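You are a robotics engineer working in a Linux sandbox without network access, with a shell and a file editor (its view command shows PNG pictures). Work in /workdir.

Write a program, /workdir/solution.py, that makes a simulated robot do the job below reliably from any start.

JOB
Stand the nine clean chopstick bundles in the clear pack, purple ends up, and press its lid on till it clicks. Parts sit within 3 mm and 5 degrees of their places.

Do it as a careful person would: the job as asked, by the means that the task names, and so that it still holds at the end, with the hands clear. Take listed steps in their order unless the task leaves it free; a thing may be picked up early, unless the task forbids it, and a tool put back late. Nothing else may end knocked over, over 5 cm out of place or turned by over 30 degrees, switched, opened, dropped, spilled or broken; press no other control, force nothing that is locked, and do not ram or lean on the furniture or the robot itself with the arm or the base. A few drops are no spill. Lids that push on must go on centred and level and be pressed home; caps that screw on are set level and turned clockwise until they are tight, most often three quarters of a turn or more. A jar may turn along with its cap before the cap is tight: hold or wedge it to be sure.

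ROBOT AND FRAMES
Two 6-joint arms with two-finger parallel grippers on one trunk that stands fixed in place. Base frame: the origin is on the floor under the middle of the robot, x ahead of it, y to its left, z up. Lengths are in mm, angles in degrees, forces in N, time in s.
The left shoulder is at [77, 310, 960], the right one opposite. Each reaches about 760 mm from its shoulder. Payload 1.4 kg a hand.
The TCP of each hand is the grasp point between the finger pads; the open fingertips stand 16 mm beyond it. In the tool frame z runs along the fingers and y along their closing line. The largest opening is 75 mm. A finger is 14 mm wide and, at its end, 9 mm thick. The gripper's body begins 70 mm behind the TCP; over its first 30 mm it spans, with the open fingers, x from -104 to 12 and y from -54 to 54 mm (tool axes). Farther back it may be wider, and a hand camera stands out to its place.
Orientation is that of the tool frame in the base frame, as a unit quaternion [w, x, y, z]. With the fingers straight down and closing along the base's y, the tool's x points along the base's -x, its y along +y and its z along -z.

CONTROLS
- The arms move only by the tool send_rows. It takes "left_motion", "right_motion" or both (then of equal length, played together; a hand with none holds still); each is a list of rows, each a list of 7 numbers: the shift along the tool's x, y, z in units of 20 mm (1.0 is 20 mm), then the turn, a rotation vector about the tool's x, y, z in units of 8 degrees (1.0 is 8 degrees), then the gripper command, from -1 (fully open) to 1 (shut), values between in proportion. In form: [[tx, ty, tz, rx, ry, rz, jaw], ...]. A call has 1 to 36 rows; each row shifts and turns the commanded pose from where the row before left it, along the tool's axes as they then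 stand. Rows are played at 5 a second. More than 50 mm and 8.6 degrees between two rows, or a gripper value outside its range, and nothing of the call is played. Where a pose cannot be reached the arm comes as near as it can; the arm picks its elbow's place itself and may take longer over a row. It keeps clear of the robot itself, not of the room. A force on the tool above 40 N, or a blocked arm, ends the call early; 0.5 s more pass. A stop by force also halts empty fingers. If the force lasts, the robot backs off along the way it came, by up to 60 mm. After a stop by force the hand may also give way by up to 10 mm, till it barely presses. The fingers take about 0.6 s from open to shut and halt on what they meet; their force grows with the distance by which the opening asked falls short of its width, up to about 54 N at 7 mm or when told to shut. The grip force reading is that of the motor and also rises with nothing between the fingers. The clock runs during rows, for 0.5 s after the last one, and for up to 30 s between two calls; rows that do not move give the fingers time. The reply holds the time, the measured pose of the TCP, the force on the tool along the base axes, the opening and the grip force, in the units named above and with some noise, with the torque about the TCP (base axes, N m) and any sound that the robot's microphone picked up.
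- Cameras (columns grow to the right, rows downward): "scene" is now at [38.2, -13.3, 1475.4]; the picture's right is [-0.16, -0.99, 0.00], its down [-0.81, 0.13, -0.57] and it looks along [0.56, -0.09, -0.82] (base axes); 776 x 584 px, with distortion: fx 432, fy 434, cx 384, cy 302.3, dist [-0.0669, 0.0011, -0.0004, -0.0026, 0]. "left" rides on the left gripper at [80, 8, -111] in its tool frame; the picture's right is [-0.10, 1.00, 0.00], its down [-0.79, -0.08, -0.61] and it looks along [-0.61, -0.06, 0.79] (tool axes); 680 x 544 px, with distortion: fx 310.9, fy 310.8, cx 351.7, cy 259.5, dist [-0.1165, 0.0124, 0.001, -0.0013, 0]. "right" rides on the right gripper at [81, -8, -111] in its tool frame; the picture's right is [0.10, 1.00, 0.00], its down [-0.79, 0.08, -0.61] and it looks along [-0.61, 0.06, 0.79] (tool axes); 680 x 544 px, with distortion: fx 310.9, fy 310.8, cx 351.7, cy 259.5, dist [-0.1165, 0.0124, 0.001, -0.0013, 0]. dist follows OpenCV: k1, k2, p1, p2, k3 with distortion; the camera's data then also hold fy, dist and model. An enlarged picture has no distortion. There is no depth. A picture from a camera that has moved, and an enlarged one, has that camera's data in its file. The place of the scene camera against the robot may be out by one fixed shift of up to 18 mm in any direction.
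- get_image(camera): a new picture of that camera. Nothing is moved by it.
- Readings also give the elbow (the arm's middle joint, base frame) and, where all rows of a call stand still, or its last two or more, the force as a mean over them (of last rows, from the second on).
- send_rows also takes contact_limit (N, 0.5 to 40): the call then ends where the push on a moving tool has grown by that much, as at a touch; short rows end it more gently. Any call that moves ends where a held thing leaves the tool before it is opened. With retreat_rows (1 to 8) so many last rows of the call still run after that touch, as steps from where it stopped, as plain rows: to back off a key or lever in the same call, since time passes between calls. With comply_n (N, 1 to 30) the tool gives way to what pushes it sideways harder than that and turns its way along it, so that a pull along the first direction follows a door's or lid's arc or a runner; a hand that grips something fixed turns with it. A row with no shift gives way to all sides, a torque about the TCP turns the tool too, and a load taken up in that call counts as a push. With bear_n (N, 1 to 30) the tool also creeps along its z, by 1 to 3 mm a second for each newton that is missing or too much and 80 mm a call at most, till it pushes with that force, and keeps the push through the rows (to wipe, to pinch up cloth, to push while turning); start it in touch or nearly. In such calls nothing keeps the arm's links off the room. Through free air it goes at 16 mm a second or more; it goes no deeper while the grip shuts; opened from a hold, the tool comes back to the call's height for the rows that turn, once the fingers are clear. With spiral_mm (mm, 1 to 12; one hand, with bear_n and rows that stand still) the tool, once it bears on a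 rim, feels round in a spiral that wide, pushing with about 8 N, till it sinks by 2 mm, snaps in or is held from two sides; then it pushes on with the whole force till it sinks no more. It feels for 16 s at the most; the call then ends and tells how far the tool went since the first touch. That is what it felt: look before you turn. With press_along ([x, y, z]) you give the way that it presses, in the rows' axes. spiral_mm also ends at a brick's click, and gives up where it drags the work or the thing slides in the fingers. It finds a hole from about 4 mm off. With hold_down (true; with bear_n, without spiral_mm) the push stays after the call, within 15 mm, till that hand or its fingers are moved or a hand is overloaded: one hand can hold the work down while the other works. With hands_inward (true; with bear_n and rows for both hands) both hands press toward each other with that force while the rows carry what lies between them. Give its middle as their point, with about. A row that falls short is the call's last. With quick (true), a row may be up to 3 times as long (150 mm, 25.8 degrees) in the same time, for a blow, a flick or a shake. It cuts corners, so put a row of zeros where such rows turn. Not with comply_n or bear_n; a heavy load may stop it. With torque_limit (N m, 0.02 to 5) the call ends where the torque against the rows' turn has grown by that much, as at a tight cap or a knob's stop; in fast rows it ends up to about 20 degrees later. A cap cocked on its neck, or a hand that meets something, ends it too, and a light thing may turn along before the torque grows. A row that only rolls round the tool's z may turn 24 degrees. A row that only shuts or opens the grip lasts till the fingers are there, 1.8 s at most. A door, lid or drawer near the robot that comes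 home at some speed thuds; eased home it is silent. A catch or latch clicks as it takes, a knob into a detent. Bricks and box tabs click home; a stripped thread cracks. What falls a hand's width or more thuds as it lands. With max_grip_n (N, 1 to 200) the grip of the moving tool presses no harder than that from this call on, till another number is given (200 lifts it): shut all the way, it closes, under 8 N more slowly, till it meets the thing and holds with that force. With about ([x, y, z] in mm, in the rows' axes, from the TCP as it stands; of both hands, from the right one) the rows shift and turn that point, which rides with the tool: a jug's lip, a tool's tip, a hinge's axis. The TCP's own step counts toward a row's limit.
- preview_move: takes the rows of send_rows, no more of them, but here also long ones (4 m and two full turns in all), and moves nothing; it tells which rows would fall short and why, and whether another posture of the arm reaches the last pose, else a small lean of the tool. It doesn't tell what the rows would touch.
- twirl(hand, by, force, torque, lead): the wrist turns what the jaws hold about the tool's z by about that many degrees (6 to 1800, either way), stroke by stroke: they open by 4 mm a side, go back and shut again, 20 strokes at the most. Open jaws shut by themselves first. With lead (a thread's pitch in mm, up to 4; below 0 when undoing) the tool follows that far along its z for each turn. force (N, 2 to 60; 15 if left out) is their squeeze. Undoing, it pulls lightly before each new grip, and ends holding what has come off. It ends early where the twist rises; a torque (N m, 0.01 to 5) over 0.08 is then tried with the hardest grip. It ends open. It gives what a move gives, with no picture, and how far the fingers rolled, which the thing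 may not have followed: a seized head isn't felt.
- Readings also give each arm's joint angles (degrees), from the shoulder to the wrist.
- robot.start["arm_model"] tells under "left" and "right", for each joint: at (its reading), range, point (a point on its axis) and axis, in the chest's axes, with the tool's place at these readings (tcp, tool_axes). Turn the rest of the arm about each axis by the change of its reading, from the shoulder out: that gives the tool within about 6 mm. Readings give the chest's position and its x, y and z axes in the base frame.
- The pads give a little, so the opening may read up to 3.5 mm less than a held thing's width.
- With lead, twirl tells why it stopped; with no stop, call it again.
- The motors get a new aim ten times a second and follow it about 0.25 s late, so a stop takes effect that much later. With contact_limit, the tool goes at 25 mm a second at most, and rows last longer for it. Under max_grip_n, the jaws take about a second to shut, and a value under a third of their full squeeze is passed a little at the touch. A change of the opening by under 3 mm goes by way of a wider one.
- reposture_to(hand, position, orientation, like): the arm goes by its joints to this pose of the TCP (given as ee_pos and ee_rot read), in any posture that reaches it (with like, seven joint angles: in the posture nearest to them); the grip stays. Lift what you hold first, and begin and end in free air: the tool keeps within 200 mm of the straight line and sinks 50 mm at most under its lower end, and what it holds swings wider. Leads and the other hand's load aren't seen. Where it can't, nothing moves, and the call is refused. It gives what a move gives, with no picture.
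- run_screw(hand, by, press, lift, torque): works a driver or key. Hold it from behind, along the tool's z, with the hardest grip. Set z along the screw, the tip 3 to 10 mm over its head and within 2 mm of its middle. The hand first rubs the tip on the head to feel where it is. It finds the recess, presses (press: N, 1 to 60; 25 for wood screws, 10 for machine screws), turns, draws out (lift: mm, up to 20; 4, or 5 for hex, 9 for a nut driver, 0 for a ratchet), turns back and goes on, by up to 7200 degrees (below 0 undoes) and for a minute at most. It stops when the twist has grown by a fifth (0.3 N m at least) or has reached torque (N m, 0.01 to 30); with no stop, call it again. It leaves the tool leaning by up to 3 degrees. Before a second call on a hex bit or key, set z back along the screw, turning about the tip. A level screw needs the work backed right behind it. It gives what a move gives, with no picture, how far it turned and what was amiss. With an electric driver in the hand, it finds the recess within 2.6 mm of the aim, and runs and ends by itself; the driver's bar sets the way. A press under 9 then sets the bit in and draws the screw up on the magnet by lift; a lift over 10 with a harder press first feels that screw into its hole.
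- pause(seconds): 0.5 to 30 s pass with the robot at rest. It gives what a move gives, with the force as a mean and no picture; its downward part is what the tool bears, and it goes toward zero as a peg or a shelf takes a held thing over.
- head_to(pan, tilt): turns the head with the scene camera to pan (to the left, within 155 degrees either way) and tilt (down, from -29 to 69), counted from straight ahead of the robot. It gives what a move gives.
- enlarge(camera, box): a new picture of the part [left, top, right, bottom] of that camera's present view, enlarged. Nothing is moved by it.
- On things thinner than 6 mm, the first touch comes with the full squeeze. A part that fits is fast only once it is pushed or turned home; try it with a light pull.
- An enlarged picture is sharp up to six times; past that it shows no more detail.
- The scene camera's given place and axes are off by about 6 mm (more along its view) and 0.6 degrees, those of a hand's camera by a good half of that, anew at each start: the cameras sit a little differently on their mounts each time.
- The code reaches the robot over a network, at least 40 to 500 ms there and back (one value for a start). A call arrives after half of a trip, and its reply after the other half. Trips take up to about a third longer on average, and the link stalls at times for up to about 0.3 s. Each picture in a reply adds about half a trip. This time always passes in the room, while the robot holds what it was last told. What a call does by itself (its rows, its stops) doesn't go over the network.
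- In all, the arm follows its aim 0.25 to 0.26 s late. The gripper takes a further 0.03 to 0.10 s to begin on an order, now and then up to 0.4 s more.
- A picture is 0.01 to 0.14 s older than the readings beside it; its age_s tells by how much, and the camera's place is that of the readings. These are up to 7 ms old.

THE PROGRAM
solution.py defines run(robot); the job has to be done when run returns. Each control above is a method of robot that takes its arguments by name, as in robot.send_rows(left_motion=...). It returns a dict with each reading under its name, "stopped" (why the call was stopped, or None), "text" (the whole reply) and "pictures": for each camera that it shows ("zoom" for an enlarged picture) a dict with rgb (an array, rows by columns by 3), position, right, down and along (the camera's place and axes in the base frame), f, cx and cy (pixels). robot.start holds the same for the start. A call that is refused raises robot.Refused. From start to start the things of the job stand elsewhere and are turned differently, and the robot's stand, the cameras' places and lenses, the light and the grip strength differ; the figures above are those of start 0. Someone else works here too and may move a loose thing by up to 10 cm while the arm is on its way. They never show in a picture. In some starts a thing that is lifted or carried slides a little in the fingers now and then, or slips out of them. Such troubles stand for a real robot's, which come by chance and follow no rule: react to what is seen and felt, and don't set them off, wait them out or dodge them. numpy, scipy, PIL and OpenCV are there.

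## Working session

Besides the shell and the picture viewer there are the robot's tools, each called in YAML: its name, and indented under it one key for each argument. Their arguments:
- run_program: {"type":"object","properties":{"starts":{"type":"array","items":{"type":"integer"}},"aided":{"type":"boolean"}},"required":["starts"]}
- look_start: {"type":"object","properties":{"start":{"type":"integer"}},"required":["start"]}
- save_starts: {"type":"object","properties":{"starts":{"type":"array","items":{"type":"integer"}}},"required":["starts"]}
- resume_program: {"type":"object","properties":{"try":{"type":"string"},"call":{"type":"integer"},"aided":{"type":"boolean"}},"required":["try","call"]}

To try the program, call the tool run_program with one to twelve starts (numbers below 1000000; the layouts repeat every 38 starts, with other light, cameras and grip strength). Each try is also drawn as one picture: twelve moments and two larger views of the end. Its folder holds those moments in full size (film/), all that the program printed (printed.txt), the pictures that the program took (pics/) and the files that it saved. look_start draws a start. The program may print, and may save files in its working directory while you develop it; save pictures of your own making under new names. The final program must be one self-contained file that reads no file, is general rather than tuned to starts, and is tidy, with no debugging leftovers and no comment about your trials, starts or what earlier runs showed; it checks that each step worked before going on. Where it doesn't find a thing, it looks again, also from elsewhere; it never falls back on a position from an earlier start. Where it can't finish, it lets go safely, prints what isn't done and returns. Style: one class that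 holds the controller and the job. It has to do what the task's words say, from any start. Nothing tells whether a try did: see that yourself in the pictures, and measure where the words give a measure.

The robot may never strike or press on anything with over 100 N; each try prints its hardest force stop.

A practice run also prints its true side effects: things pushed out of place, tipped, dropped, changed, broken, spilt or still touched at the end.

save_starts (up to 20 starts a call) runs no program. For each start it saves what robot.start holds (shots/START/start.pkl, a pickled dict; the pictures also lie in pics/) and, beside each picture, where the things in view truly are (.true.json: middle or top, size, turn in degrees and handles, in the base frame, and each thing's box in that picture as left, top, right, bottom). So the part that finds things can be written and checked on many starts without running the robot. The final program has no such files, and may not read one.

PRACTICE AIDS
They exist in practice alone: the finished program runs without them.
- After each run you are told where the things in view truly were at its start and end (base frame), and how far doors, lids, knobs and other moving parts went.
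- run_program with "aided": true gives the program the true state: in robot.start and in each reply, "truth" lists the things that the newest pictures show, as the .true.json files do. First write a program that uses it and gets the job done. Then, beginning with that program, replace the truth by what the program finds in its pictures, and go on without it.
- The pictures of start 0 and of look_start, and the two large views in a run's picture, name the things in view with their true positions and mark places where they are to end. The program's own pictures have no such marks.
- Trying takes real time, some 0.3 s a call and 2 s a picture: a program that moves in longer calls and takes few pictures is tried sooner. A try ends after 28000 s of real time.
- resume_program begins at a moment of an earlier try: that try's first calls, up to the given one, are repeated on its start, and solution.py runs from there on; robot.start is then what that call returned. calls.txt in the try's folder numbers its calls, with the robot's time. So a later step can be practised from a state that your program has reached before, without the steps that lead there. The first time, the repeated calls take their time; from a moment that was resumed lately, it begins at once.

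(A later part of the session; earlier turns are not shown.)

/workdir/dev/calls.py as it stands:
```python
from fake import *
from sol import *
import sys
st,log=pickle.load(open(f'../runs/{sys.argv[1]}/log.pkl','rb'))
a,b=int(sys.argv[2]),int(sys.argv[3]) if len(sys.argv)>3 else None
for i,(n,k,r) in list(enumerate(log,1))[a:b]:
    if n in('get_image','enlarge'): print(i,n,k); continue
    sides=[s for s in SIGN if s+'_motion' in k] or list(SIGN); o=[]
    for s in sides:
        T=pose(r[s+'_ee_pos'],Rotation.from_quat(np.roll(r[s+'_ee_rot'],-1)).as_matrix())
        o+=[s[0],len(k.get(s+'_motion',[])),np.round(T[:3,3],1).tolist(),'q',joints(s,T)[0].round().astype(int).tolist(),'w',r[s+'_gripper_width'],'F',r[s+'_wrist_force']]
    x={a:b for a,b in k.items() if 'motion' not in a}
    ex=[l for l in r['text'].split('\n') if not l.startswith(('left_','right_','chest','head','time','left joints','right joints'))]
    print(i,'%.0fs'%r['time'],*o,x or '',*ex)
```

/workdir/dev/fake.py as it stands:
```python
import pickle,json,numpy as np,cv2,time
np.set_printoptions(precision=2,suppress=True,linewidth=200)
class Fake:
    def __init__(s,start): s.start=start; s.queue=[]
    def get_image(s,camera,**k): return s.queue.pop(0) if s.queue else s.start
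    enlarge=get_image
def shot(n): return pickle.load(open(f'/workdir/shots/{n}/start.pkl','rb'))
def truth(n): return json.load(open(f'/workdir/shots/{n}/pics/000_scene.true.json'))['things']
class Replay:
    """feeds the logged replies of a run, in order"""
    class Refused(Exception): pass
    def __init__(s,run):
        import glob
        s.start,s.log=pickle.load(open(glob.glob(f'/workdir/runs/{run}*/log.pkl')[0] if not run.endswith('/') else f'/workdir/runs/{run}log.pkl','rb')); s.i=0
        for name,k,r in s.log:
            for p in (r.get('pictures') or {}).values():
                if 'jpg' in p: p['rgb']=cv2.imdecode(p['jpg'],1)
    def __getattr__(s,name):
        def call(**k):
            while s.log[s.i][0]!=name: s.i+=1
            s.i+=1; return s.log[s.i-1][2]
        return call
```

```bash
cd /workdir/dev; export OMP_NUM_THREADS=1; python3 calls.py 036_start249 510 563 | cut -c1-150; awk '$1>495' ../runs/036_start249/notes.txt | cut -c1-160; python3 calls.py 036_start231 484 514 | cut -c1-250
```

```text
511 1120s l 2 [472.8, -94.1, 1078.5] q [-29, 31, 89, -32, -62, -1] w 2.6 F [-0.1, 0.3, 0.0] 
512 1121s l 2 [473.1, -94.3, 1073.3] q [-29, 32, 89, -33, -62, -1] w 2.6 F [0.3, 0.1, 0.4] 
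513 enlarge {'camera': 'scene', 'box': [330, 149, 517, 290]}
514 1122s l 2 [473.9, -95.8, 1066.8] q [-29, 32, 89, -33, -62, -1] w 2.6 F [-0.3, -0.2, 0.1] 
515 1123s l 2 [473.3, -95.7, 1062.6] q [-29, 32, 90, -34, -62, -1] w 2.6 F [0.2, 0.0, 1.0] 
516 1124s l 2 [473.1, -97.0, 1056.8] q [-29, 33, 90, -35, -62, -1] w 2.6 F [0.7, -0.2, 0.1] 
517 1126s l 2 [474.5, -97.0, 1054.9] q [-29, 34, 90, -36, -62, -1] w 2.6 F [-1.2, 0.9, 1.3] 
518 1127s l 2 [474.0, -97.0, 1055.4] q [-29, 34, 91, -38, -62, -2] w 2.6 F [0.4, 0.7, 2.3] 
519 1128s l 2 [473.0, -96.6, 1055.8] q [-29, 33, 92, -40, -62, -2] w 2.6 F [0.6, -0.2, 3.5] 
520 1129s l 2 [473.3, -95.8, 1055.6] q [-29, 34, 92, -40, -63, -2] w 2.6 F [0.4, -0.3, 5.3] 
521 1130s l 3 [472.4, -97.1, 1054.7] q [-29, 33, 91, -37, -62, -2] w 2.6 F [-0.7, 0.6, -0.8] 
522 1132s l 7 [476.0, -98.3, 1077.0] q [-29, 33, 86, -29, -62, -2] w 2.6 F [-0.2, 0.4, -1.1] 
523 1133s l 2 [477.2, -98.3, 1078.9] q [-29, 33, 86, -30, -62, -1] w 2.6 F [0.9, -0.4, -0.9] 
524 1134s l 2 [474.4, -96.0, 1071.8] q [-29, 32, 88, -32, -63, -1] w 2.6 F [1.0, -1.2, -0.1] 
525 enlarge {'camera': 'scene', 'box': [330, 150, 516, 290]}
526 1136s l 2 [475.0, -95.5, 1069.1] q [-29, 32, 89, -32, -62, -1] w 2.6 F [0.6, 0.3, 0.0] 
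527 1137s l 2 [473.9, -95.9, 1067.7] q [-29, 32, 89, -33, -62, -1] w 2.6 F [1.1, -0.5, -0.4] 
528 1138s l 2 [473.0, -96.6, 1066.1] q [-29, 32, 90, -35, -62, -1] w 2.6 F [-0.5, -0.2, 0.6] 
529 1139s l 2 [473.3, -95.6, 1065.5] q [-29, 32, 90, -36, -62, -1] w 2.6 F [0.5, -0.7, -0.4] 
530 1140s l 2 [472.4, -95.3, 1062.2] q [-29, 32, 91, -36, -62, -1] w 2.6 F [-0.2, 1.4, 0.3] 
531 1141s l 2 [472.9, -95.0, 1053.9] q [-29, 33, 91, -37, -62, -2] w 2.6 F [0.1, 1.3, -0.4] 
532 1142s l 2 [473.5, -96.0, 1051.1] q [-29, 34, 91, -37, -63, -1] w 2.6 F [-0.6, 0.5, -1.1] 
533 1144s l 2 [474.0, -96.1, 1048.2] q [-29, 34, 91, -38, -63, -2] w 2.6 F [-0.2, 0.4, -1.0] 
534 1145s l 2 [474.4, -96.2, 1042.3] q [-29, 34, 92, -38, -62, -1] w 2.6 F [0.2, -0.8, -0.7] 
535 1146s l 2 [474.3, -96.1, 1037.7] q [-29, 35, 92, -39, -62, -1] w 2.6 F [0.6, -0.1, -0.4] 
536 1147s l 2 [474.5, -95.9, 1033.4] q [-29, 35, 93, -40, -62, -1] w 2.6 F [-0.7, 0.3, 1.0] 
537 1148s l 3 [474.5, -96.6, 1033.4] q [-29, 35, 93, -41, -62, -1] w 34.0 F [0.5, 1.0, -0.3] 
538 1149s l 3 [476.2, -77.9, 1069.7] q [-27, 30, 91, -32, -64, 0] w 34.0 F [1.0, 0.2, -1.5] 
539 1156s l 26 [252.2, 491.1, 1033.3] q [46, -10, 102, 66, -5, 9] w 34.0 F [0.3, 0.7, -0.1] 
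540 1157s r 3 [251.5, -474.2, 1028.1] q [-44, -8, 101, 70, 4, -6] w 54.9 F [-0.5, 0.2, -0.3] 
541 1162s r 19 [476.7, -113.9, 1061.9] q [20, 35, 40, 80, 16, -24] w 54.9 F [-2.1, -0.2, -0.6] 
542 1162s r 1 [481.0, -110.3, 1057.6] q [21, 35, 42, 78, 16, -24] w 54.9 F [0.0, 0.0, 0.5] 
543 1163s r 1 [480.8, -110.4, 1057.6] q [21, 35, 42, 78, 16, -24] w 54.9 F [1.2, 0.5, 0.8] 
544 1165s r 7 [477.8, -110.6, 1015.6] q [21, 30, 59, 67, 16, -24] w 54.9 F [-1.2, -1.5, -0.4]  heard: snap
545 1166s r 1 [479.7, -110.0, 1015.7] q [21, 30, 59, 66, 16, -24] w 54.9 F [0.9, 0.6, 0.2] 
546 1167s r 1 [479.1, -110.6, 1016.9] q [21, 30, 59, 66, 16, -24] w 54.9 F [0.9, -0.4, 0.3] 
547 1168s r 2 [478.4, -111.5, 1014.9] q [21, 29, 62, 64, 16, -24] w 54.9 F [1.5, 0.7, 2.8] 
548 1169s r 2 [478.2, -111.1, 1014.7] q [21, 29, 62, 64, 16, -24] w 54.9 F [0.4, 0.0, 3.3] 
549 1170s r 2 [478.6, -111.2, 1014.3] q [21, 28, 63, 63, 16, -24] w 54.9 F [-0.2, -0.9, 4.3] 
550 1171s r 2 [478.4, -110.7, 1014.0] q [21, 27, 65, 62, 16, -24] w 54.9 F [-0.6, -1.4, 5.0] 
551 1172s r 2 [478.6, -109.4, 1013.8] q [21, 27, 66, 60, 17, -24] w 54.9 F [-0.2, -0.7, 6.5] 
552 1174s r 2 [478.9, -108.9, 1013.8] q [21, 26, 67, 59, 17, -24] w 54.9 F [-0.7, -0.3, 8.1] 
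553 1174s r 2 [479.9, -108.6, 1013.3] q [20, 25, 69, 57, 17, -24] w 54.9 F [-1.5, -2.0, 9.6] 
554 1176s r 2 [480.1, -109.6, 1013.0] q [20, 24, 70, 56, 18, -24] w 54.9 F [-1.6, -1.9, 9.8] 
555 1177s r 2 [480.3, -108.1, 1012.5] q [20, 24, 72, 54, 18, -24] w 54.9 F [-3.2, -2.1, 12.1] 
556 1178s r 2 [480.0, -108.1, 1012.2] q [20, 23, 73, 53, 18, -24] w 54.9 F [-2.5, -1.8, 10.8] 
557 1179s r 2 [479.7, -108.1, 1012.0] q [20, 22, 75, 51, 19, -24] w 54.9 F [-2.8, -2.6, 12.8] 
558 1180s r 2 [479.9, -108.7, 1011.8] q [20, 21, 77, 49, 19, -24] w 54.9 F [-3.7, -1.9, 12.1] 
559 1181s r 2 [480.0, -108.0, 1011.3] q [20, 20, 78, 48, 20, -24] w 54.9 F [-3.3, -3.0, 14.4] 
560 1183s r 9 [477.6, -110.3, 1023.9] q [21, 28, 61, 65, 17, -24] w 54.6 F [-0.7, -0.3, -1.1] 
561 1185s r 6 [478.6, -110.2, 1081.7] q [21, 38, 30, 85, 17, -24] w 54.6 F [-1.2, -0.9, -0.4] 
562 1190s r 21 [251.8, -475.8, 1029.3] q [-44, -8, 100, 71, 4, -7] w 54.6 F [0.9, -0.6, 0.4] 
563 enlarge {'camera': 'scene', 'box': [333, 168, 510, 301]}
513 measure ['scene'] lid ne9 ta7 moved [ 1.2  0.1  0.5  0.1  0.2 -0.1]
525 measure ['scene'] lid ne9 ta6 moved [-0.3  1.1 -0.7 -0.  -0.  -0. ]
563 measure ['scene'] lid ne9 ta9 moved [-0.2  0.1 -0.7  0.2 -0.1 -0.3]
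563 >>> Done: nine bundles stand in the pack and the lid has clicked home.
485 995s l 3 [260.0, 477.7, 1027.3] q [44, -7, 100, 69, -6, 6] w 44.9 F [1.4, 0.5, 0.0] 
486 1000s l 22 [472.2, 19.3, 1060.6] q [-29, 34, 48, 65, -23, 21] w 44.9 F [-1.5, 0.4, -0.1] 
487 1000s l 1 [476.6, 15.0, 1055.9] q [-29, 35, 46, 64, -23, 22] w 44.9 F [-2.4, 2.0, -1.3] 
488 1002s l 7 [480.7, 11.6, 1016.8] q [-29, 33, 60, 53, -23, 22] w 44.9 F [1.2, -0.7, 0.9] 
489 1003s l 1 [477.7, 13.6, 1016.5] q [-29, 31, 62, 52, -23, 22] w 44.9 F [0.8, -0.7, 1.5] 
490 1004s l 1 [477.1, 14.8, 1016.6] q [-29, 31, 63, 52, -23, 22] w 44.9 F [1.3, 0.1, 1.0] 
491 1005s l 2 [478.0, 14.2, 1016.0] q [-29, 31, 63, 51, -23, 22] w 44.9 F [1.1, -1.1, 1.7] 
492 1006s l 2 [477.6, 13.7, 1015.7] q [-29, 30, 65, 50, -23, 21] w 44.9 F [2.3, 0.4, 2.9] 
493 1007s l 2 [477.2, 13.4, 1015.1] q [-29, 29, 67, 48, -23, 22] w 44.9 F [0.0, 1.0, 2.4] 
494 1008s l 2 [477.8, 13.4, 1015.0] q [-29, 28, 68, 47, -24, 22] w 44.9 F [0.6, 0.1, 4.7] 
495 1009s l 2 [478.0, 13.0, 1014.6] q [-28, 28, 70, 45, -24, 22] w 44.9 F [0.6, 0.4, 5.7] 
496 1010s l 2 [478.7, 12.3, 1014.2] q [-28, 27, 71, 43, -24, 22] w 44.9 F [-0.5, -0.1, 4.8] 
497 1011s l 2 [481.1, 10.3, 1013.7] q [-28, 27, 72, 41, -25, 22] w 44.9 F [-0.1, 0.5, 5.9] 
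498 1012s l 2 [481.6, 9.9, 1013.4] q [-28, 26, 74, 38, -25, 22] w 44.9 F [0.5, -0.2, 5.5] 
499 1013s l 3 [481.7, 10.5, 1013.2] q [-28, 25, 76, 36, -26, 22] w 44.9 F [1.2, -0.9, 6.7] 
500 1014s l 2 [480.9, 11.1, 1012.6] q [-28, 24, 79, 34, -26, 22] w 44.9 F [0.5, -1.1, 8.5] 
501 1015s l 2 [480.8, 11.3, 1012.2] q [-28, 23, 80, 33, -26, 22] w 44.9 F [0.1, -1.0, 8.9] 
502 1016s l 2 [481.0, 10.8, 1011.3] q [-28, 22, 82, 31, -26, 22] w 44.9 F [0.6, 0.1, 8.4] 
503 1017s l 2 [480.5, 11.2, 1010.9] q [-28, 21, 84, 28, -26, 22] w 44.9 F [1.0, -0.5, 9.7] 
504 1018s l 2 [481.5, 10.6, 1010.6] q [-28, 21, 85, 27, -27, 22] w 44.9 F [0.2, -0.6, 10.2] 
505 1019s l 2 [480.7, 11.8, 1010.2] q [-28, 20, 87, 25, -27, 22] w 44.9 F [0.7, -1.9, 10.0] 
506 1020s l 2 [481.5, 11.2, 1009.8] q [-28, 20, 88, 23, -27, 22] w 44.9 F [-0.2, 0.0, 11.5] 
507 1021s l 2 [480.8, 11.6, 1009.3] q [-27, 19, 90, 21, -27, 22] w 44.8 F [-1.1, -0.4, 11.0] 
508 1022s l 2 [481.4, 10.9, 1008.6] q [-27, 19, 91, 19, -27, 22] w 44.8 F [-0.3, 0.1, 12.0] 
509 1023s l 2 [481.3, 11.3, 1008.1] q [-27, 18, 93, 18, -28, 22] w 44.8 F [-0.6, 0.4, 12.7] 
510 1024s l 2 [483.5, 6.6, 1016.2] q [-27, 17, 94, 13, -29, 21] w 44.9 F [-0.5, -0.2, 0.1]  stops so far: 1 stopped in row 2 (left hand): the arm was blocked (hand on something outside); the commanded pose is now the measured one
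511 1026s l 9 [472.1, 23.1, 1016.5] q [-28, 31, 62, 55, -22, 22] w 44.9 F [-0.6, 1.0, 1.5]  stops so far: 1
512 1028s l 6 [472.6, 21.3, 1068.8] q [-28, 39, 35, 74, -22, 22] w 44.9 F [-1.9, 1.2, -0.6]  stops so far: 1
513 1034s l 23 [255.4, 477.6, 1041.6] q [44, -7, 96, 73, -4, 6] w 44.9 F [0.0, -0.2, 0.3]  stops so far: 1
514 enlarge {'camera': 'scene', 'box': [257, 167, 443, 307]}
```

```bash
cd /workdir/dev; export OMP_NUM_THREADS=1; python3 calls.py 036_start237 86 102 | cut -c1-330; awk '$1>78 && $1<110' ../runs/036_start237/notes.txt | cut -c1-160; echo;  python3 calls.py 036_start230 76 90 | cut -c1-200; awk '$1>70 && $1<125' ../runs/036_start230/notes.txt | cut -c1-160; echo; python3 calls.py 036_start235 58 72 | cut -c1-200; awk '$1>28 && $1<135' ../runs/036_start235/notes.txt | cut -c1-160;python3 calls.py 036_start235 514 528 | cut -c1-200; awk '$1>505 && $1<570' ../runs/036_start235/notes.txt | cut -c1-160
```

```text
87 260s r 25 [257.0, -485.0, 1034.9] q [-42, -8, 100, 68, 1, -9] w 45.1 F [-0.2, 0.5, 0.4] 
88 enlarge {'camera': 'scene', 'box': [249, 190, 378, 288]}
89 265s l 3 [253.9, 496.3, 1037.1] q [45, -10, 101, 66, -2, 9] w 38.1 F [-0.2, -0.6, 1.1] 
90 269s l 18 [557.2, 226.5, 826.1] q [-8, 55, 58, 52, 1, -8] w 38.1 F [-0.4, 0.2, 0.6] 
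91 get_image {'camera': 'left'}
92 272s l 4 [561.6, 222.4, 793.0] q [-9, 59, 59, 48, 1, -8] w 38.1 F [1.1, -1.1, 0.4] 
93 273s l 1 [559.0, 223.2, 785.8] q [-9, 59, 60, 47, 2, -8] w 38.1 F [-0.9, 0.0, 0.8] 
94 274s l 1 [559.0, 223.3, 785.9] q [-9, 59, 60, 47, 2, -8] w 38.1 F [-1.4, 0.4, 0.2] 
95 276s l 1 [556.6, 224.0, 781.7] q [-9, 59, 61, 46, 2, -8] w 38.1 F [1.4, 0.1, -0.4] 
96 277s l 3 [562.8, 222.3, 774.2] q [-9, 59, 62, 43, 1, -7] w 38.1 F [-1.3, -0.3, 0.2] 
97 278s l 1 [560.3, 223.2, 761.0] q [-9, 61, 62, 43, 1, -8] w 38.1 F [2.0, -0.6, 2.5]  stops so far: 1, the hardest at 40 N stopped in row 1 (left hand): the force on the tool passed its limit at 40 N (the readings are from after the stop); the commanded pose is now the measured one
98 280s l 0 [560.4, 223.3, 761.6] q [-9, 61, 62, 43, 1, -8] w 38.1 F [0.2, 0.4, 0.4] r 0 [256.8, -484.7, 1034.6] q [-42, -8, 100, 68, 1, -9] w 45.1 F [1.6, 0.7, -0.7] {'hand': 'left', 'position': [560.3, 223.2, 761.0], 'like': [8.6, 61.0, 0.0, 62.1, 42.6, 91.5, 7.7], 'orientation': [0.12501562793029797, 0.006000750140654303, 0.9
99 281s l 3 [560.4, 223.3, 761.7] q [-9, 61, 62, 43, 1, -8] w 38.1 F [-0.1, -0.1, -0.3]  stops so far: 1, the hardest at 40 N
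100 283s l 5 [551.1, 224.1, 815.6] q [-9, 55, 60, 52, 2, -8] w 38.1 F [1.1, -0.4, -0.1]  stops so far: 1, the hardest at 40 N
101 288s l 18 [253.4, 497.4, 1036.2] q [45, -10, 101, 66, -2, 10] w 38.1 F [0.8, 0.1, 0.9]  stops so far: 1, the hardest at 40 N
102 289s l 0 [253.4, 497.4, 1036.2] q [45, -9, 101, 66, -2, 10] w 38.1 F [0.4, -0.2, 0.3] r 0 [256.9, -484.6, 1034.6] q [-42, -8, 100, 68, 1, -9] w 45.1 F [-0.1, -0.1, -0.1] {'hand': 'right', 'position': [256.7, -484.8, 1034.6], 'like': [-42.4, -8.5, 0.0, 99.9, 68.4, 88.9, -9.4], 'orientation': [0.16205770281513218, 0.2780990208
91 measure ['left'] ck:|0:|1:|2:769|3:9|4:99|6:|7:888|9:|id:994
97 >>> Setback: a move was stopped in row 1 (left hand): the force on the tool passed its limit at 40 N (the readings are from after the stop); the commanded po
108 measure ['left'] ck:9|0:99|1:9|2:189|3:089|4:99|6:5|7:999|9:9|id:984

77 214s r 26 [251.8, -484.9, 1030.1] q [-44, -9, 101, 68, 2, -10] w 44.7 F [0.6, 1.2, -0.2] 
78 enlarge {'camera': 'scene', 'box': [272, 211, 401, 309]}
79 218s l 3 [256.2, 479.8, 1039.2] q [42, -10, 100, 68, 0, 4] w 37.9 F [-0.8, -0.6, 0.1] 
80 222s l 17 [514.8, 172.1, 829.3] q [-15, 50, 67, 52, 3, -14] w 37.9 F [-1.2, -0.9, 0.1] 
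81 get_image {'camera': 'left'}
82 225s l 4 [520.3, 167.9, 796.9] q [-16, 53, 69, 46, 3, -14] w 37.9 F [0.5, -0.1, -0.5] 
83 226s l 1 [514.4, 169.6, 789.8] q [-16, 53, 70, 46, 3, -14] w 37.9 F [0.8, 0.4, 0.0] 
84 227s l 4 [515.6, 168.8, 780.9] q [-16, 54, 71, 44, 3, -14] w 38.0 F [-2.3, 1.7, 9.7] 
85 228s l 1 [516.0, 169.1, 780.3] q [-16, 54, 71, 44, 3, -14] w 37.9 F [-2.9, 2.2, 14.6] 
86 230s l 3 [528.5, 163.7, 780.7] q [-16, 54, 71, 41, 3, -15] w 0.3 F [-0.1, -0.3, 13.2] 
87 231s l 3 [531.5, 166.9, 780.2] q [-16, 54, 71, 40, 3, -15] w 37.9 F [-1.9, 1.6, 12.1] 
88 234s l 7 [507.8, 173.3, 787.4] q [-16, 54, 70, 48, 3, -15] w 38.0 F [-0.7, 0.6, -0.3] 
89 234s l 0 [507.6, 174.0, 787.2] q [-16, 54, 70, 48, 3, -15] w 38.0 F [-0.5, 0.8, 0.2] r 0 [252.2, -485.6, 1031.1] q [-44, -9, 101, 68, 2, -10] w 44.7 F [-0.5, 0.4, -0.4] {'hand': 'left', 'position':
90 236s l 3 [507.6, 173.9, 787.2] q [-16, 54, 70, 48, 3, -15] w 38.0 F [0.2, -0.7, 0.1] 
81 measure ['left'] ck:|1:|3:99|4:99|5:999|6:997|7:9|8:|9:|id:996
88 >>> Setback: the left hand missed.
99 measure ['left'] ck:9|1:999|3:999|4:400|5:799|6:999|7:589|8:|9:9|id:999
101 measure ['left'] ck:9|1:|3:599|4:500|5:899|6:969|7:89|8:|9:|id:997
103 measure ['left'] ck:9|1:|3:87|4:400|5:999|6:|7:999|8:|9:9|id:998
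105 measure ['left'] ck:9|1:9|3:|4:00|5:99|6:|7:59|8:|9:9|id:994
109 measure ['right'] ck:9|1:999|3:8|4:003|5:|6:|7:99|8:999|9:99|id:999
111 measure ['right'] ck:9|1:989|3:|4:|5:|6:|7:9|8:89|9:999|id:999
113 measure ['right'] ck:9|1:99|3:|4:|5:|6:|7:|8:9|9:|id:999
115 measure ['right'] ck:9|1:9|3:5|4:00|5:|6:|7:|8:|9:|id:998
116 measure ['scene', 'left', 'left', 'left', 'left', 'right', 'right', 'right', 'right'] bundle 0 ba7 cu9 si5 moved [-0.1 -0.2  0.8  0.5  0.  -0. ]
116     lid lid [157.6  11.2  -0.3] z [  0.  -0. 100.]
116     bundle 0 bundle [ -1.2 152.8  11.8] z [-100.    5.    0.]
116     bundle 2 spoilt [  48.6 -171.7   12.4] z [-100.   -0.    0.]
116 surveyed 8 + 1
119 measure ['left'] ck:9|1:|3:799|5:999|6:998|7:89|8:|9:|id:98|0:35

59 201s r 19 [250.0, -488.1, 1030.9] q [-45, -8, 100, 69, 4, -11] w 4.5 F [0.9, 0.4, 0.4] 
60 223s l 3 [254.6, 487.3, 1035.0] q [46, -10, 101, 67, -6, 11] w 37.3 F [0.3, 0.5, 0.8] 
61 229s l 26 [534.5, -74.4, 821.7] q [-43, 60, 57, 27, 26, -36] w 37.3 F [0.8, 0.6, -0.2] 
62 get_image {'camera': 'left'}
63 232s l 3 [539.6, -77.2, 797.7] q [-43, 63, 57, 23, 26, -36] w 37.3 F [0.7, -0.4, 0.5] 
64 233s l 1 [536.0, -74.5, 786.2] q [-43, 63, 59, 22, 26, -36] w 37.3 F [-0.1, 1.0, 0.3] 
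65 234s l 1 [534.6, -74.3, 785.3] q [-43, 63, 59, 22, 26, -36] w 37.3 F [-1.1, 1.0, 0.4] 
66 235s l 1 [535.8, -75.9, 787.1] q [-43, 64, 58, 23, 26, -36] w 37.3 F [-1.1, 1.8, 0.5] 
67 237s l 4 [541.5, -82.7, 779.4] q [-43, 65, 58, 19, 27, -37] w 37.3 F [-0.3, 0.8, 2.5] 
68 238s l 1 [544.4, -83.1, 778.1] q [-43, 65, 59, 17, 27, -37] w 37.3 F [-1.0, -0.2, 5.8] 
69 240s l 3 [540.0, -81.2, 769.6] q [-43, 66, 59, 18, 27, -37] w 0.0 F [-0.7, 0.0, 3.0] 
70 241s l 3 [534.1, -75.9, 760.1] q [-43, 66, 60, 18, 26, -37] w 38.0 F [-0.2, 0.0, 2.4] 
71 243s l 6 [522.0, -64.9, 786.2] q [-43, 62, 59, 27, 26, -37] w 38.0 F [0.0, -0.3, 0.3] 
72 244s l 0 [521.2, -65.1, 785.4] q [-43, 62, 59, 27, 26, -37] w 38.0 F [0.8, -0.7, 0.0] r 0 [249.2, -488.4, 1030.9] q [-45, -8, 100, 69, 4, -11] w 4.5 F [0.9, 0.9, 0.7] {'hand': 'left', 'position': [
29 measure ['scene', 'left', 'left', 'left', 'left', 'right', 'right', 'right', 'right'] lid co9 fa9 ne9 ta7 moved [-1.4 -0.8  0.1 -0.1 -0.  -0.1]
29     lid lid [158.6 -26.9  -0.1] z [ -0.   0. 100.]
29     bundle 2 spoilt [  48.7 -171.1   12.3] z [-100.   -0.    0.]
29 surveyed 9 + 0
32 measure ['left'] ck:5|0:609|1:09|3:|4:|5:|6:|7:|8:|9:|id:010
32 >>> Setback: the bundle is not where it was.
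42 measure ['left'] ck:9|1:9|3:799|4:|5:699|6:99|7:799|8:9|9:999|id:997
44 measure ['left'] ck:9|1:|3:999|4:|5:999|6:599|7:699|8:|9:899|id:997
46 measure ['left'] ck:9|1:|3:999|4:|5:999|6:|7:999|8:|9:|id:897
48 measure ['left'] ck:9|1:9|3:99|4:|5:7|6:|7:|8:9|9:|id:996
52 measure ['right'] ck:9|1:999|3:49|4:899|5:899|6:6|7:|8:999|9:|id:996
54 measure ['right'] ck:9|1:999|3:|4:799|5:|6:|7:|8:999|9:|id:997
56 measure ['right'] ck:9|1:99|3:|4:9|5:|6:4|7:|8:|9:|id:998
58 measure ['right'] ck:9|1:|3:9|4:|5:99|6:7|7:8|8:|9:|id:996
59 measure ['scene', 'left', 'left', 'left', 'left', 'right', 'right', 'right', 'right'] bundle 0 ba8 cu8 si5 moved [-0.2 -0.2 -0.8  0.8  0.  -0.1]
59     lid lid [158.6 -27.1  -0.1] z [ -0.   0. 100.]
59     bundle 0 bundle [  80.7 -120.9   11.6] z [100.   5.   0.]
59     bundle 2 spoilt [  48.9 -171.1   12.3] z [-100.   -0.    0.]
59 surveyed 9 + 0
62 measure ['left'] ck:5|1:09|3:|4:|5:|6:|7:|8:|9:|id:00|0:979
71 >>> Setback: the left hand missed.
82 measure ['left'] ck:9|1:9|3:999|4:|5:699|6:99|7:799|8:9|9:999|id:998|0:
84 measure ['left'] ck:9|1:|3:999|4:|5:999|6:599|7:99|8:|9:799|id:997|0:
86 measure ['left'] ck:9|1:|3:999|4:|5:999|6:|7:999|8:|9:|id:996|0:
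88 measure ['left'] ck:9|1:|3:98|4:|5:|6:|7:|8:9|9:|id:997|0:
92 measure ['right'] ck:9|1:999|3:49|4:899|5:999|6:7|7:|8:999|9:|id:992|0:000
94 measure ['right'] ck:9|1:999|3:|4:999|5:|6:|7:|8:999|9:|id:996|0:000
96 measure ['right'] ck:9|1:99|3:|4:8|5:|6:8|7:|8:|9:|id:996|0:000
98 measure ['right'] ck:9|1:|3:99|4:|5:8|6:9|7:9|8:|9:|id:996|0:00
99 measure ['scene', 'left', 'left', 'left', 'left', 'right', 'right', 'right', 'right'] bundle 0 ba7 cu9 si5 moved [-0.4 -0.2  1.9  0.4  0.1 -0. ]
99     lid lid [158.5 -27.2   0. ] z [ -0.   0. 100.]
99     bundle 0 bundle [ 196.8 -135.6   11.4] z [100.   5.   0.]
99     bundle 2 spoilt [  48.8 -171.1   12.3] z [-100.   -0.    0.]
99 surveyed 9 + 0
102 measure ['left'] ck:3|1:|3:909|4:|5:9|6:09|7:09|8:|9:9|id:60|0:
102 >>> Setback: the bundle is not where it was.
113 measure ['left'] ck:9|1:9|4:|5:999|6:99|7:699|8:9|9:999|id:997|0:
115 measure ['left'] ck:9|1:|4:|5:999|6:599|7:99|8:|9:599|id:997|0:
117 measure ['left'] ck:9|1:|4:|5:999|6:|7:999|8:|9:|id:997|0:
119 measure ['left'] ck:9|1:9|4:|5:|6:|7:|8:9|9:|id:996|0:
123 measure ['right'] ck:9|1:999|4:799|5:7|6:5|7:|8:999|9:|id:99|0:595
125 measure ['right'] ck:9|1:999|4:699|5:|6:|7:|8:999|9:|id:997|0:787
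127 measure ['right'] ck:9|1:99|4:8|5:8|6:7|7:|8:|9:|id:996|0:968
129 measure ['right'] ck:9|1:7|4:|5:99|6:6|7:|8:|9:|id:996|0:785
130 measure ['scene', 'left', 'left', 'left', 'left', 'right', 'right', 'right', 'right'] bundle 3 ba6 cu9 si5 moved [ 0.   2.   1.9 -1.3  0.2 -0. ]
130     lid lid [158.4 -27.3   0.1] z [ -0.   0. 100.]
130     bundle 0 bundle [ 196.1 -136.3   11.6] z [100.   5.   0.]
130     bundle 3 bundle [ 64.2 119.7  11.9] z [-100.   -5.    0.]
130     bundle 2 spoilt [  48.6 -171.2   12.3] z [-100.   -0.    0.]
130 surveyed 9 + 0
133 measure ['left'] ck:0|1:|4:|5:9|6:09|7:89|8:|9:9|id:052|0:|3:97
515 enlarge {'camera': 'scene', 'box': [258, 212, 387, 309]}
516 1290s r 3 [251.1, -487.9, 1022.3] q [-45, -8, 102, 67, 4, -11] w 33.9 F [-0.6, 0.5, -1.1] 
517 1296s r 22 [658.6, -93.1, 818.4] q [17, 69, 41, 32, 3, 19] w 33.9 F [-2.1, -0.2, 0.5] 
518 get_image {'camera': 'right'}
519 1299s r 3 [663.1, -85.3, 796.7] q [18, 71, 41, 29, 3, 19] w 33.9 F [1.5, 0.7, -0.9] 
520 1300s r 1 [660.0, -85.7, 787.2] q [18, 71, 43, 27, 3, 19] w 33.9 F [1.7, 0.8, 1.9] 
521 1301s r 1 [659.1, -86.5, 787.2] q [18, 71, 43, 27, 3, 19] w 33.9 F [1.6, 0.4, 0.9] 
522 1302s r 1 [659.7, -87.7, 786.3] q [17, 71, 43, 27, 3, 19] w 33.9 F [-0.5, -0.8, 2.7] 
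523 1304s r 4 [665.9, -84.8, 784.8] q [18, 72, 44, 24, 3, 19] w 33.9 F [-1.6, -0.6, 5.2] 
524 1305s r 2 [671.9, -83.2, 783.8] q [18, 72, 44, 22, 3, 19] w 33.9 F [-2.4, 0.0, 10.2] 
525 1307s r 3 [673.3, -84.7, 779.6] q [17, 73, 43, 21, 2, 19] w 0.1 F [-0.7, -0.6, 6.8] 
526 1309s r 3 [671.4, -84.8, 774.7] q [17, 73, 43, 22, 3, 19] w 33.9 F [-1.7, -1.8, 7.1] 
527 1311s r 6 [644.9, -93.2, 778.8] q [17, 71, 43, 31, 3, 19] w 34.0 F [0.5, 0.2, 1.6] 
528 1312s l 0 [255.7, 487.3, 1031.8] q [46, -9, 101, 67, -6, 11] w 55.0 F [1.2, 0.5, 0.7] r 0 [645.0, -93.6, 779.0] q [17, 71, 43, 31, 3, 19] w 34.0 F [1.9, 0.4, 0.7] {'hand': 'left', 'position': [255
518 measure ['right'] ck:|id:994|0:969
527 >>> Setback: the right hand missed.
538 measure ['left'] ck:|id:995|0:
540 measure ['left'] ck:9|id:998|0:
542 measure ['left'] ck:6|id:998|0:
544 measure ['left'] ck:8|id:996|0:
548 measure ['right'] ck:9|id:995|0:013
550 measure ['right'] ck:9|id:998|0:016
552 measure ['right'] ck:9|id:997|0:006
554 measure ['right'] ck:9|id:998|0:000
555 measure ['scene', 'left', 'left', 'left', 'left', 'right', 'right', 'right', 'right'] 0:474|1:796
555     lid lid [158.4 -27.1   0.1] z [ -0.   0. 100.]
555     bundle 1 bundle [ 183.6 -129.1   12.1] z [100.   2.   0.]
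555     bundle 0 spoilt [  33.7 -170.5   11.8] z [-100.    0.    0.]
555 surveyed 1 + 8
558 measure ['right'] ck:|id:996|1:969
569 measure ['left', 'scene'] bundle 1 ba9 moved [ 1.7  0.2  0.2 -0.4  1.2  0.3]
```

```bash
cd /workdir; ls; wc -l src/*.py; cat dev/mk.sh; cat src/a_head.py
```

```text
__pycache__
dev
pics
runs
shots
solution.py
src
start0
  276 src/a_head.py
  164 src/b_edges.py
  238 src/c_core.py
  135 src/d_move.py
  209 src/e_survey.py
  212 src/f_pick.py
   97 src/g_fill.py
  207 src/h_lid.py
   66 src/i_work.py
 1604 total
#!/bin/bash
# usage: mk.sh [exp]  -> builds dev/sol.py and solution.py
cd /workdir; cat src/[a-z]_*.py > dev/sol.py
if [ -n "$1" ]; then cat dev/sol.py dev/dbg.py dev/$1.py > solution.py; else cp dev/sol.py solution.py; fi
python3 -m py_compile solution.py
"""Stands nine chopstick bundles in their pack, purple ends up, and presses the lid on.

Lengths are in mm and angles in degrees. A pose is a 4 x 4 matrix in the base frame.
A bundle's z points to its purple end and its x runs across the flat sleeves.
The pack and the lid have their origin on the table, z up, and the lid's x along its tab.
"""
import itertools
from contextlib import suppress
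from functools import lru_cache, partial

import cv2
import numpy as np
from scipy import ndimage
from scipy.interpolate import BPoly
from scipy.spatial.transform import Rotation

SIGN = {'left': 1.0, 'right': -1.0}
OTHER = {'left': 'right', 'right': 'left'}
TABLE = 740.0
PITCH = 31.0            # from cell to cell
DIVIDER_TOP = 129.0     # heights above the table
PACK_RIM = 148.0
PACK_FLOOR = 12.0
LID_SEAT = 126.0
LID_HEIGHT = 132.5      # without its tab
TAB = np.array([28.0, 2.0, 16.2])       # half sizes
CARDS = 320.0           # how far behind the pack the instruction cards stand
FRONT = 135.0           # how far before it the table ends
HALF_LENGTH = 120.0     # of a bundle
EMPTY = 1.3             # shut fingers that read less than this hold nothing
PATIENCE = 12           # setbacks in a row before the job is given up
SAG = np.array([0.05, 0.08, 0.23, 0.85])        # how far the joints yield unread, for each N m
DROOP = np.array([0, 0, -2, 0, -1, 0])          # of an arm as a whole, against its readings
LEVERS = np.array([[4, 0, -0.75, 0, 0, 0], [0, -1.5, 0, 0, 0, 0], [0, -0.5, 0, 0, 0, 0]])
PLAY = [0.4] * 3 + [0.1] * 3                    # what no model of the arm foretells
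JOINT_RANGE = [-95, -80, 38, -82, -82, -112], [95, 110, 168, 82, 82, 112]
LOOKOUTS = [((30, 150, 30), (-15, -30), (65, 55, 45)),      # targets by the pack, with headings and dips
            ((20, 290, 10), (0, 15, -15), (70, 60, 50)),
            ((30, 120, 60), (-70, -55), (50, 40)),
            ((130, 0, 110), (-40, -30, -50), (45, 35, 55))]
# Ever lower demands on a pick: the hand's room, the gap to other bundles, the opening, whether it may twist the bundle.
PICKING = [(14, 3, 37.5, False), (7, 2, 37.5, False), (6, 0, 34, False), (7, 2, 37.5, True),
           (2, -3, 34, False), (2, -4, 35, True)]
X, Y, Z = np.eye(3)
inv = np.linalg.inv
norm = np.linalg.norm


def turn(vector):
    """The matrix of a rotation vector, or of each of many."""
    if np.ndim(vector) == 1:
        return cv2.Rodrigues(np.radians(np.asarray(vector, float)))[0]
    return Rotation.from_rotvec(vector, degrees=True).as_matrix()


def pose(place=(0, 0, 0), axes=np.eye(3)):
    T = np.zeros(max(np.shape(place)[:-1], np.shape(axes)[:-2]) + (4, 4))
    T[..., :3, :3], T[..., :3, 3], T[..., 3, 3] = axes, place, 1
    return T


def nudge(step):
    """The pose for three shifts and a rotation vector."""
    step = np.asarray(step)
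    return pose(step[..., :3], turn(step[..., 3:]))


def gap(A, B):
    """The step that leads from pose A to pose B, along A's axes."""
    D = inv(A) @ B
    return np.concatenate([D[..., :3, 3], Rotation.from_matrix(D[..., :3, :3]).as_rotvec(degrees=True)], -1)


def carry(T, points):
    return (np.insert(np.asarray(points, float), 3, 1, -1) @ np.swapaxes(T, -1, -2))[..., :3]


def unit(vectors):
    return vectors / (norm(vectors, axis=-1, keepdims=True) + 1e-12)


def pointing(heading, dip, roll=0):
    """Tool axes for fingers that point along a heading and dip below the level."""
    return turn(Z * heading) @ turn(Y * (90 + dip)) @ turn(Z * roll)


def box(T, x, y, z):
    """A solid, as its middle's pose and its half sizes, from three spans along T's axes."""
    spans = np.array([x, y, z], float)
    return T @ pose(spans.mean(1)), np.abs(np.diff(spans)[:, 0]) / 2


def grid(*spans):
    """Points about 2 mm apart, from a span or a single value for each axis."""
    steps = [np.linspace(np.min(span), np.max(span), int(np.ptp(span) / 2) + 1) for span in spans]
    return np.stack(np.meshgrid(*steps), -1).reshape(-1, 3)


def links(side, q):
    """The tool's pose, and the four points from shoulder to wrist, at these joint angles."""
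    swing, shoulder, elbow, pitch, yaw, roll = np.transpose(q)[..., None]
    axes, place, points = turn(Z * swing), np.array([60, 300 * SIGN[side], 960]), []
    for bend, link in zip((0, shoulder, elbow - 90, pitch), ([20, 0, 0], [0, 0, 264], [245, 0, 60], [74, 0, 0])):
        axes = axes @ turn(Y * bend)
        place = place + axes @ link
        points.append(place)
    axes = axes @ turn(Z * yaw) @ turn(Y * 90) @ turn(Z * roll)
    return pose(place + axes @ [44, 0, 166.3], axes), np.stack(points, -2)


def joints(side, T):
    """The joint angles for a tool pose, and how far they keep from their limits."""
    upper, fore = 264, np.hypot(245, 60)
    x, y, z = (carry(T, [-44, 0, -166.3]) - [60, 300 * SIGN[side], 960]).T
    swing = np.degrees(np.arctan2(y, x))
    ahead, aside, above = np.moveaxis(turn(Z * -swing[..., None]) @ T[..., :3, :3], (-2, -1), (0, 1))
    dip = np.arctan2(-above[2], ahead[2])
    out, up = np.hypot(x, y) - 20 - 74 * np.cos(dip), z + 74 * np.sin(dip)
    span = np.hypot(out, up)
    bend = np.arccos(np.clip((span ** 2 - upper ** 2 - fore ** 2) / (2 * upper * fore), -1, 1))
    shoulder = np.degrees(np.arctan2(out, up) - np.arctan2(fore * np.sin(bend), upper + fore * np.cos(bend)))
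    elbow = np.degrees(bend + np.arctan2(60, 245))
    pitch = np.degrees(dip) + 90 - shoulder - elbow
    yaw = np.degrees(np.arcsin(np.clip(aside[2], -1, 1)))
    below = -ahead * np.sin(dip) - above * np.cos(dip)
    roll = np.degrees(np.arctan2(-below[1], below[0]))
    margin = np.min([118 - shoulder, shoulder + 88, 175 - elbow, upper + fore - span - 4,
                     88 - abs(pitch), 88 - abs(yaw), 118 - abs(roll), 100 - abs(swing)], 0)
    return np.transpose([swing, shoulder, elbow, pitch, yaw, roll]), margin


def curve(stations, shares):
    """Points of a smooth curve from the first station to the last, bent toward those between."""
    return BPoly(np.array(stations)[:, None], [0, 1])(shares)


def sweep(side, stations):
    """Tool poses, one row apart, while the joints ease along a curve of angles."""
    shares = np.linspace(0, 1, 25)
    angles = curve(stations, shares)
    poses = links(side, angles)[0]
    steps = gap(poses[:-1], poses[1:])
    paces = [norm(steps[:, :3], axis=1) / 40, norm(steps[:, 3:], axis=1) / 7, np.abs(np.diff(angles.T)).max(0) / 6]
    rows = np.cumsum([0, *np.max(paces, 0) + 1e-6])
    marks = np.cumsum(np.convolve(np.ones(int(rows[-1]) + 1), np.ones(4)))
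    return list(links(side, curve(stations, np.interp(marks / marks[-1] * rows[-1], rows, shares)))[0])


def weight_torques(side, q):
    """Roughly what the arm's weight asks of its second to fifth joint, in N m."""
    T, P = links(side, q)
    across = turn(Z * q[0]) @ Y
    axes = [across, across, across, np.cross(unit(P[3] - P[2]), across)]
    places = np.array([(P[0] + P[1]) / 2, (P[1] + P[2]) / 2, P[3], P[3] + T[:3, :3] @ [6, 0, 58]])
    weights = np.array([1.2, 1.0, 0.4, 0.95])[:, None] * -9.8e-3 * Z
    return np.array([np.cross(places[j:] - P[j], weights[j:]).sum(0) @ axes[j] for j in range(4)])


def hand_solids(T, opening):
    half = opening / 2
    solids = [box(T, (-104, 12), (-max(half + 17, 44), max(half + 17, 44)), (-100, -70)),
              box(T, (-82, -6), (-38, 38), (-200, -100)), box(T, (10, 96), (-22, 22), (-135, -97))]
    for way in (1, -1):
        for back, thick, span in ((10, 10, (-4, 16)), (38, 13, (-38, -4)), (70, 24, (-72, -38))):
            solids.append(box(T, (-back, 7), (way * half, way * (half + thick)), span))
    return solids


def bones(side, T):
    """Points down the middle of an arm from its elbow to its fingers, which keep within 50 mm of them."""
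    points = links(side, joints(side, T)[0])[1]
    forearm = np.moveaxis(np.linspace(points[..., 1, :], points[..., 2, :], 7), 0, -2)
    hand = [[-44, 0, -166], [-75, 0, -90], [-15, 0, -90], [65, 0, -111], [-15, 0, -25]]
    return np.concatenate([forearm, points[..., 2:, :].mean(-2, keepdims=True), carry(T, hand)], -2)


def arm_solids(side, T):
    q = joints(side, T)[0]
    P, across, solids = links(side, q)[1], turn(Z * q[0]) @ Y, []
    for a, b, r in zip(P, P[1:], (45, 42, 34)):
        along = unit(b - a)
        solids.append(box(pose(a, np.c_[along, across, np.cross(along, across)]),
                          (-r, norm(b - a) + r), (-r, r), (-r, r)))
    return solids


def thing_solids(kind, T):
    if kind == 'pack':
        return [box(T, (-52, 52), (-52, 52), (0, PACK_RIM)), box(T, (-63, 63), (-63, 63), (0, 42))]
    if kind == 'lid':
        return [box(T, (-52, 52), (-52, 52), (0, LID_HEIGHT)), box(T, (-28, 28), (-2, 2), (LID_HEIGHT, 165))]
    return [box(T, (-12, 12), (-13, 13), (-HALF_LENGTH, HALF_LENGTH))]


def cloud(solids):
    """Points that fill the solids."""
    points = []
    for T, half in solids:
        steps = [np.linspace(-h, h, 2 + int(h / 14)) for h in half]
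        points.append(carry(T, np.stack(np.meshgrid(*steps), -1).reshape(-1, 3)))
    return np.vstack(points)


def clearance(points, solids):
    """How far each point is from the nearest solid; below zero inside one."""
    frames, halves = (np.array(part, np.float32) for part in zip(*solids))
    local = inv(frames)[:, :3] @ np.float32(np.insert(np.reshape(points, (-1, 3)), 3, 1, 1).T)
    beyond = np.abs(local) - halves[..., None]
    distances = np.sqrt(np.square(np.maximum(beyond, 0)).sum(1)) + np.minimum(beyond.max(1), 0)
    return distances.min(0).reshape(np.shape(points)[:-1])


def hidden(points, eye, solids):
    """Which points lie behind a solid, as seen from the eye."""
    frames, halves = map(np.array, zip(*solids))
    start = (eye - frames[:, None, :3, 3]) @ frames[:, :3, :3]
    ray = (points - eye) @ frames[:, :3, :3] + 1e-9
    a, b = (-halves[:, None] - start) / ray, (halves[:, None] - start) / ray
    enter, leave = np.minimum(a, b).max(2), np.maximum(a, b).min(2)
    return ((enter < leave) & (enter > 0) & (enter < 0.985)).any(0)


def camera_pose(shot):
    u, _, v = np.linalg.svd(np.c_[shot['right'], shot['down'], shot['along']])
    return pose(shot['position'], u @ v)


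def project(view, eye, points):
    """The pixels of points in a view whose camera has the pose eye."""
    x, y, z = np.moveaxis((points - eye[:3, 3]) @ eye[:3, :3], -1, 0)
    x, y = x / np.maximum(z, 1), y / np.maximum(z, 1)
    k1, k2, p1, p2 = view['dist'][:4]
    r = np.minimum(x * x + y * y, 4)
    gain = 1 + k1 * r + k2 * r * r
    bent = [x * gain + 2 * p1 * x * y + p2 * (r + 2 * x * x), y * gain + p1 * (r + 2 * y * y) + 2 * p2 * x * y]
    return np.stack(bent, -1) * view['focal'] + view['centre']


def sample(image, pixels):
    """A one-channel image at these pixels; NaN outside it."""
    flat = np.float32(pixels).reshape(-1, 2)
    padded = np.pad(flat, ((0, 1024 - len(flat) % 1024), (0, 0))).reshape(-1, 1024, 2)
    values = cv2.remap(image, padded, None, cv2.INTER_LINEAR, borderValue=np.nan)
    return values.ravel()[:len(flat)].reshape(pixels.shape[:-1])


def layers(rgb):
    """How bright, dark, purple, red, yellow and warm each pixel is."""
    red, green, blue = np.moveaxis(np.log(cv2.GaussianBlur(np.float32(rgb), (0, 0), 0.7) + 12), 2, 0)
    purple = np.minimum((red + blue) / 2 - green, 2 * (blue - green) + 0.15)
    return {'bright': np.float32(rgb[..., 0]) / max(np.percentile(rgb[..., 0], 99), 100).astype(np.float32),
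            'dark': np.float32(np.median(green) - green),
            'purple': np.clip(np.minimum(purple, 2 * (red - green) + 0.1) * 3, -0.1, 1),
            'red': red - green,
            'yellow': green - blue,
            'warm': np.clip((red - blue) * 2.5, -0.6, 0.5)}


def strokes(start, end, outward, count):
    """Points along a straight edge, each followed by the edge's direction and its outward normal."""
    points = np.linspace(start, end, count)
    return np.c_[points, np.tile(np.r_[unit(np.subtract(end, start)), outward], (count, 1))]


def find_edges(profiles, offsets, pixel, is_line):
    """Where each profile falls from bright to dark, or has a thin line, and whether it clearly does."""
    step = offsets[1] - offsets[0]
    blur = max(0.8, 0.8 * pixel / step)
    strength = -2.5 * blur ** (1 + is_line) * ndimage.gaussian_filter1d(
        profiles, blur, axis=1, order=1 + is_line, mode='nearest')
    best = np.clip((strength * np.exp(-0.4 * (offsets / offsets[-1]) ** 2)).argmax(1), 1, len(offsets) - 2)
    before, peak, after = (strength[np.arange(len(best)), best + i] for i in (-1, 0, 1))
    shift = np.clip(0.5 * (before - after) / np.minimum(before - 2 * peak + after, -1e-9), -1, 1)
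    return offsets[best] + shift * step, (peak > 0.04) & (best > 1) & (best < len(offsets) - 2)
```

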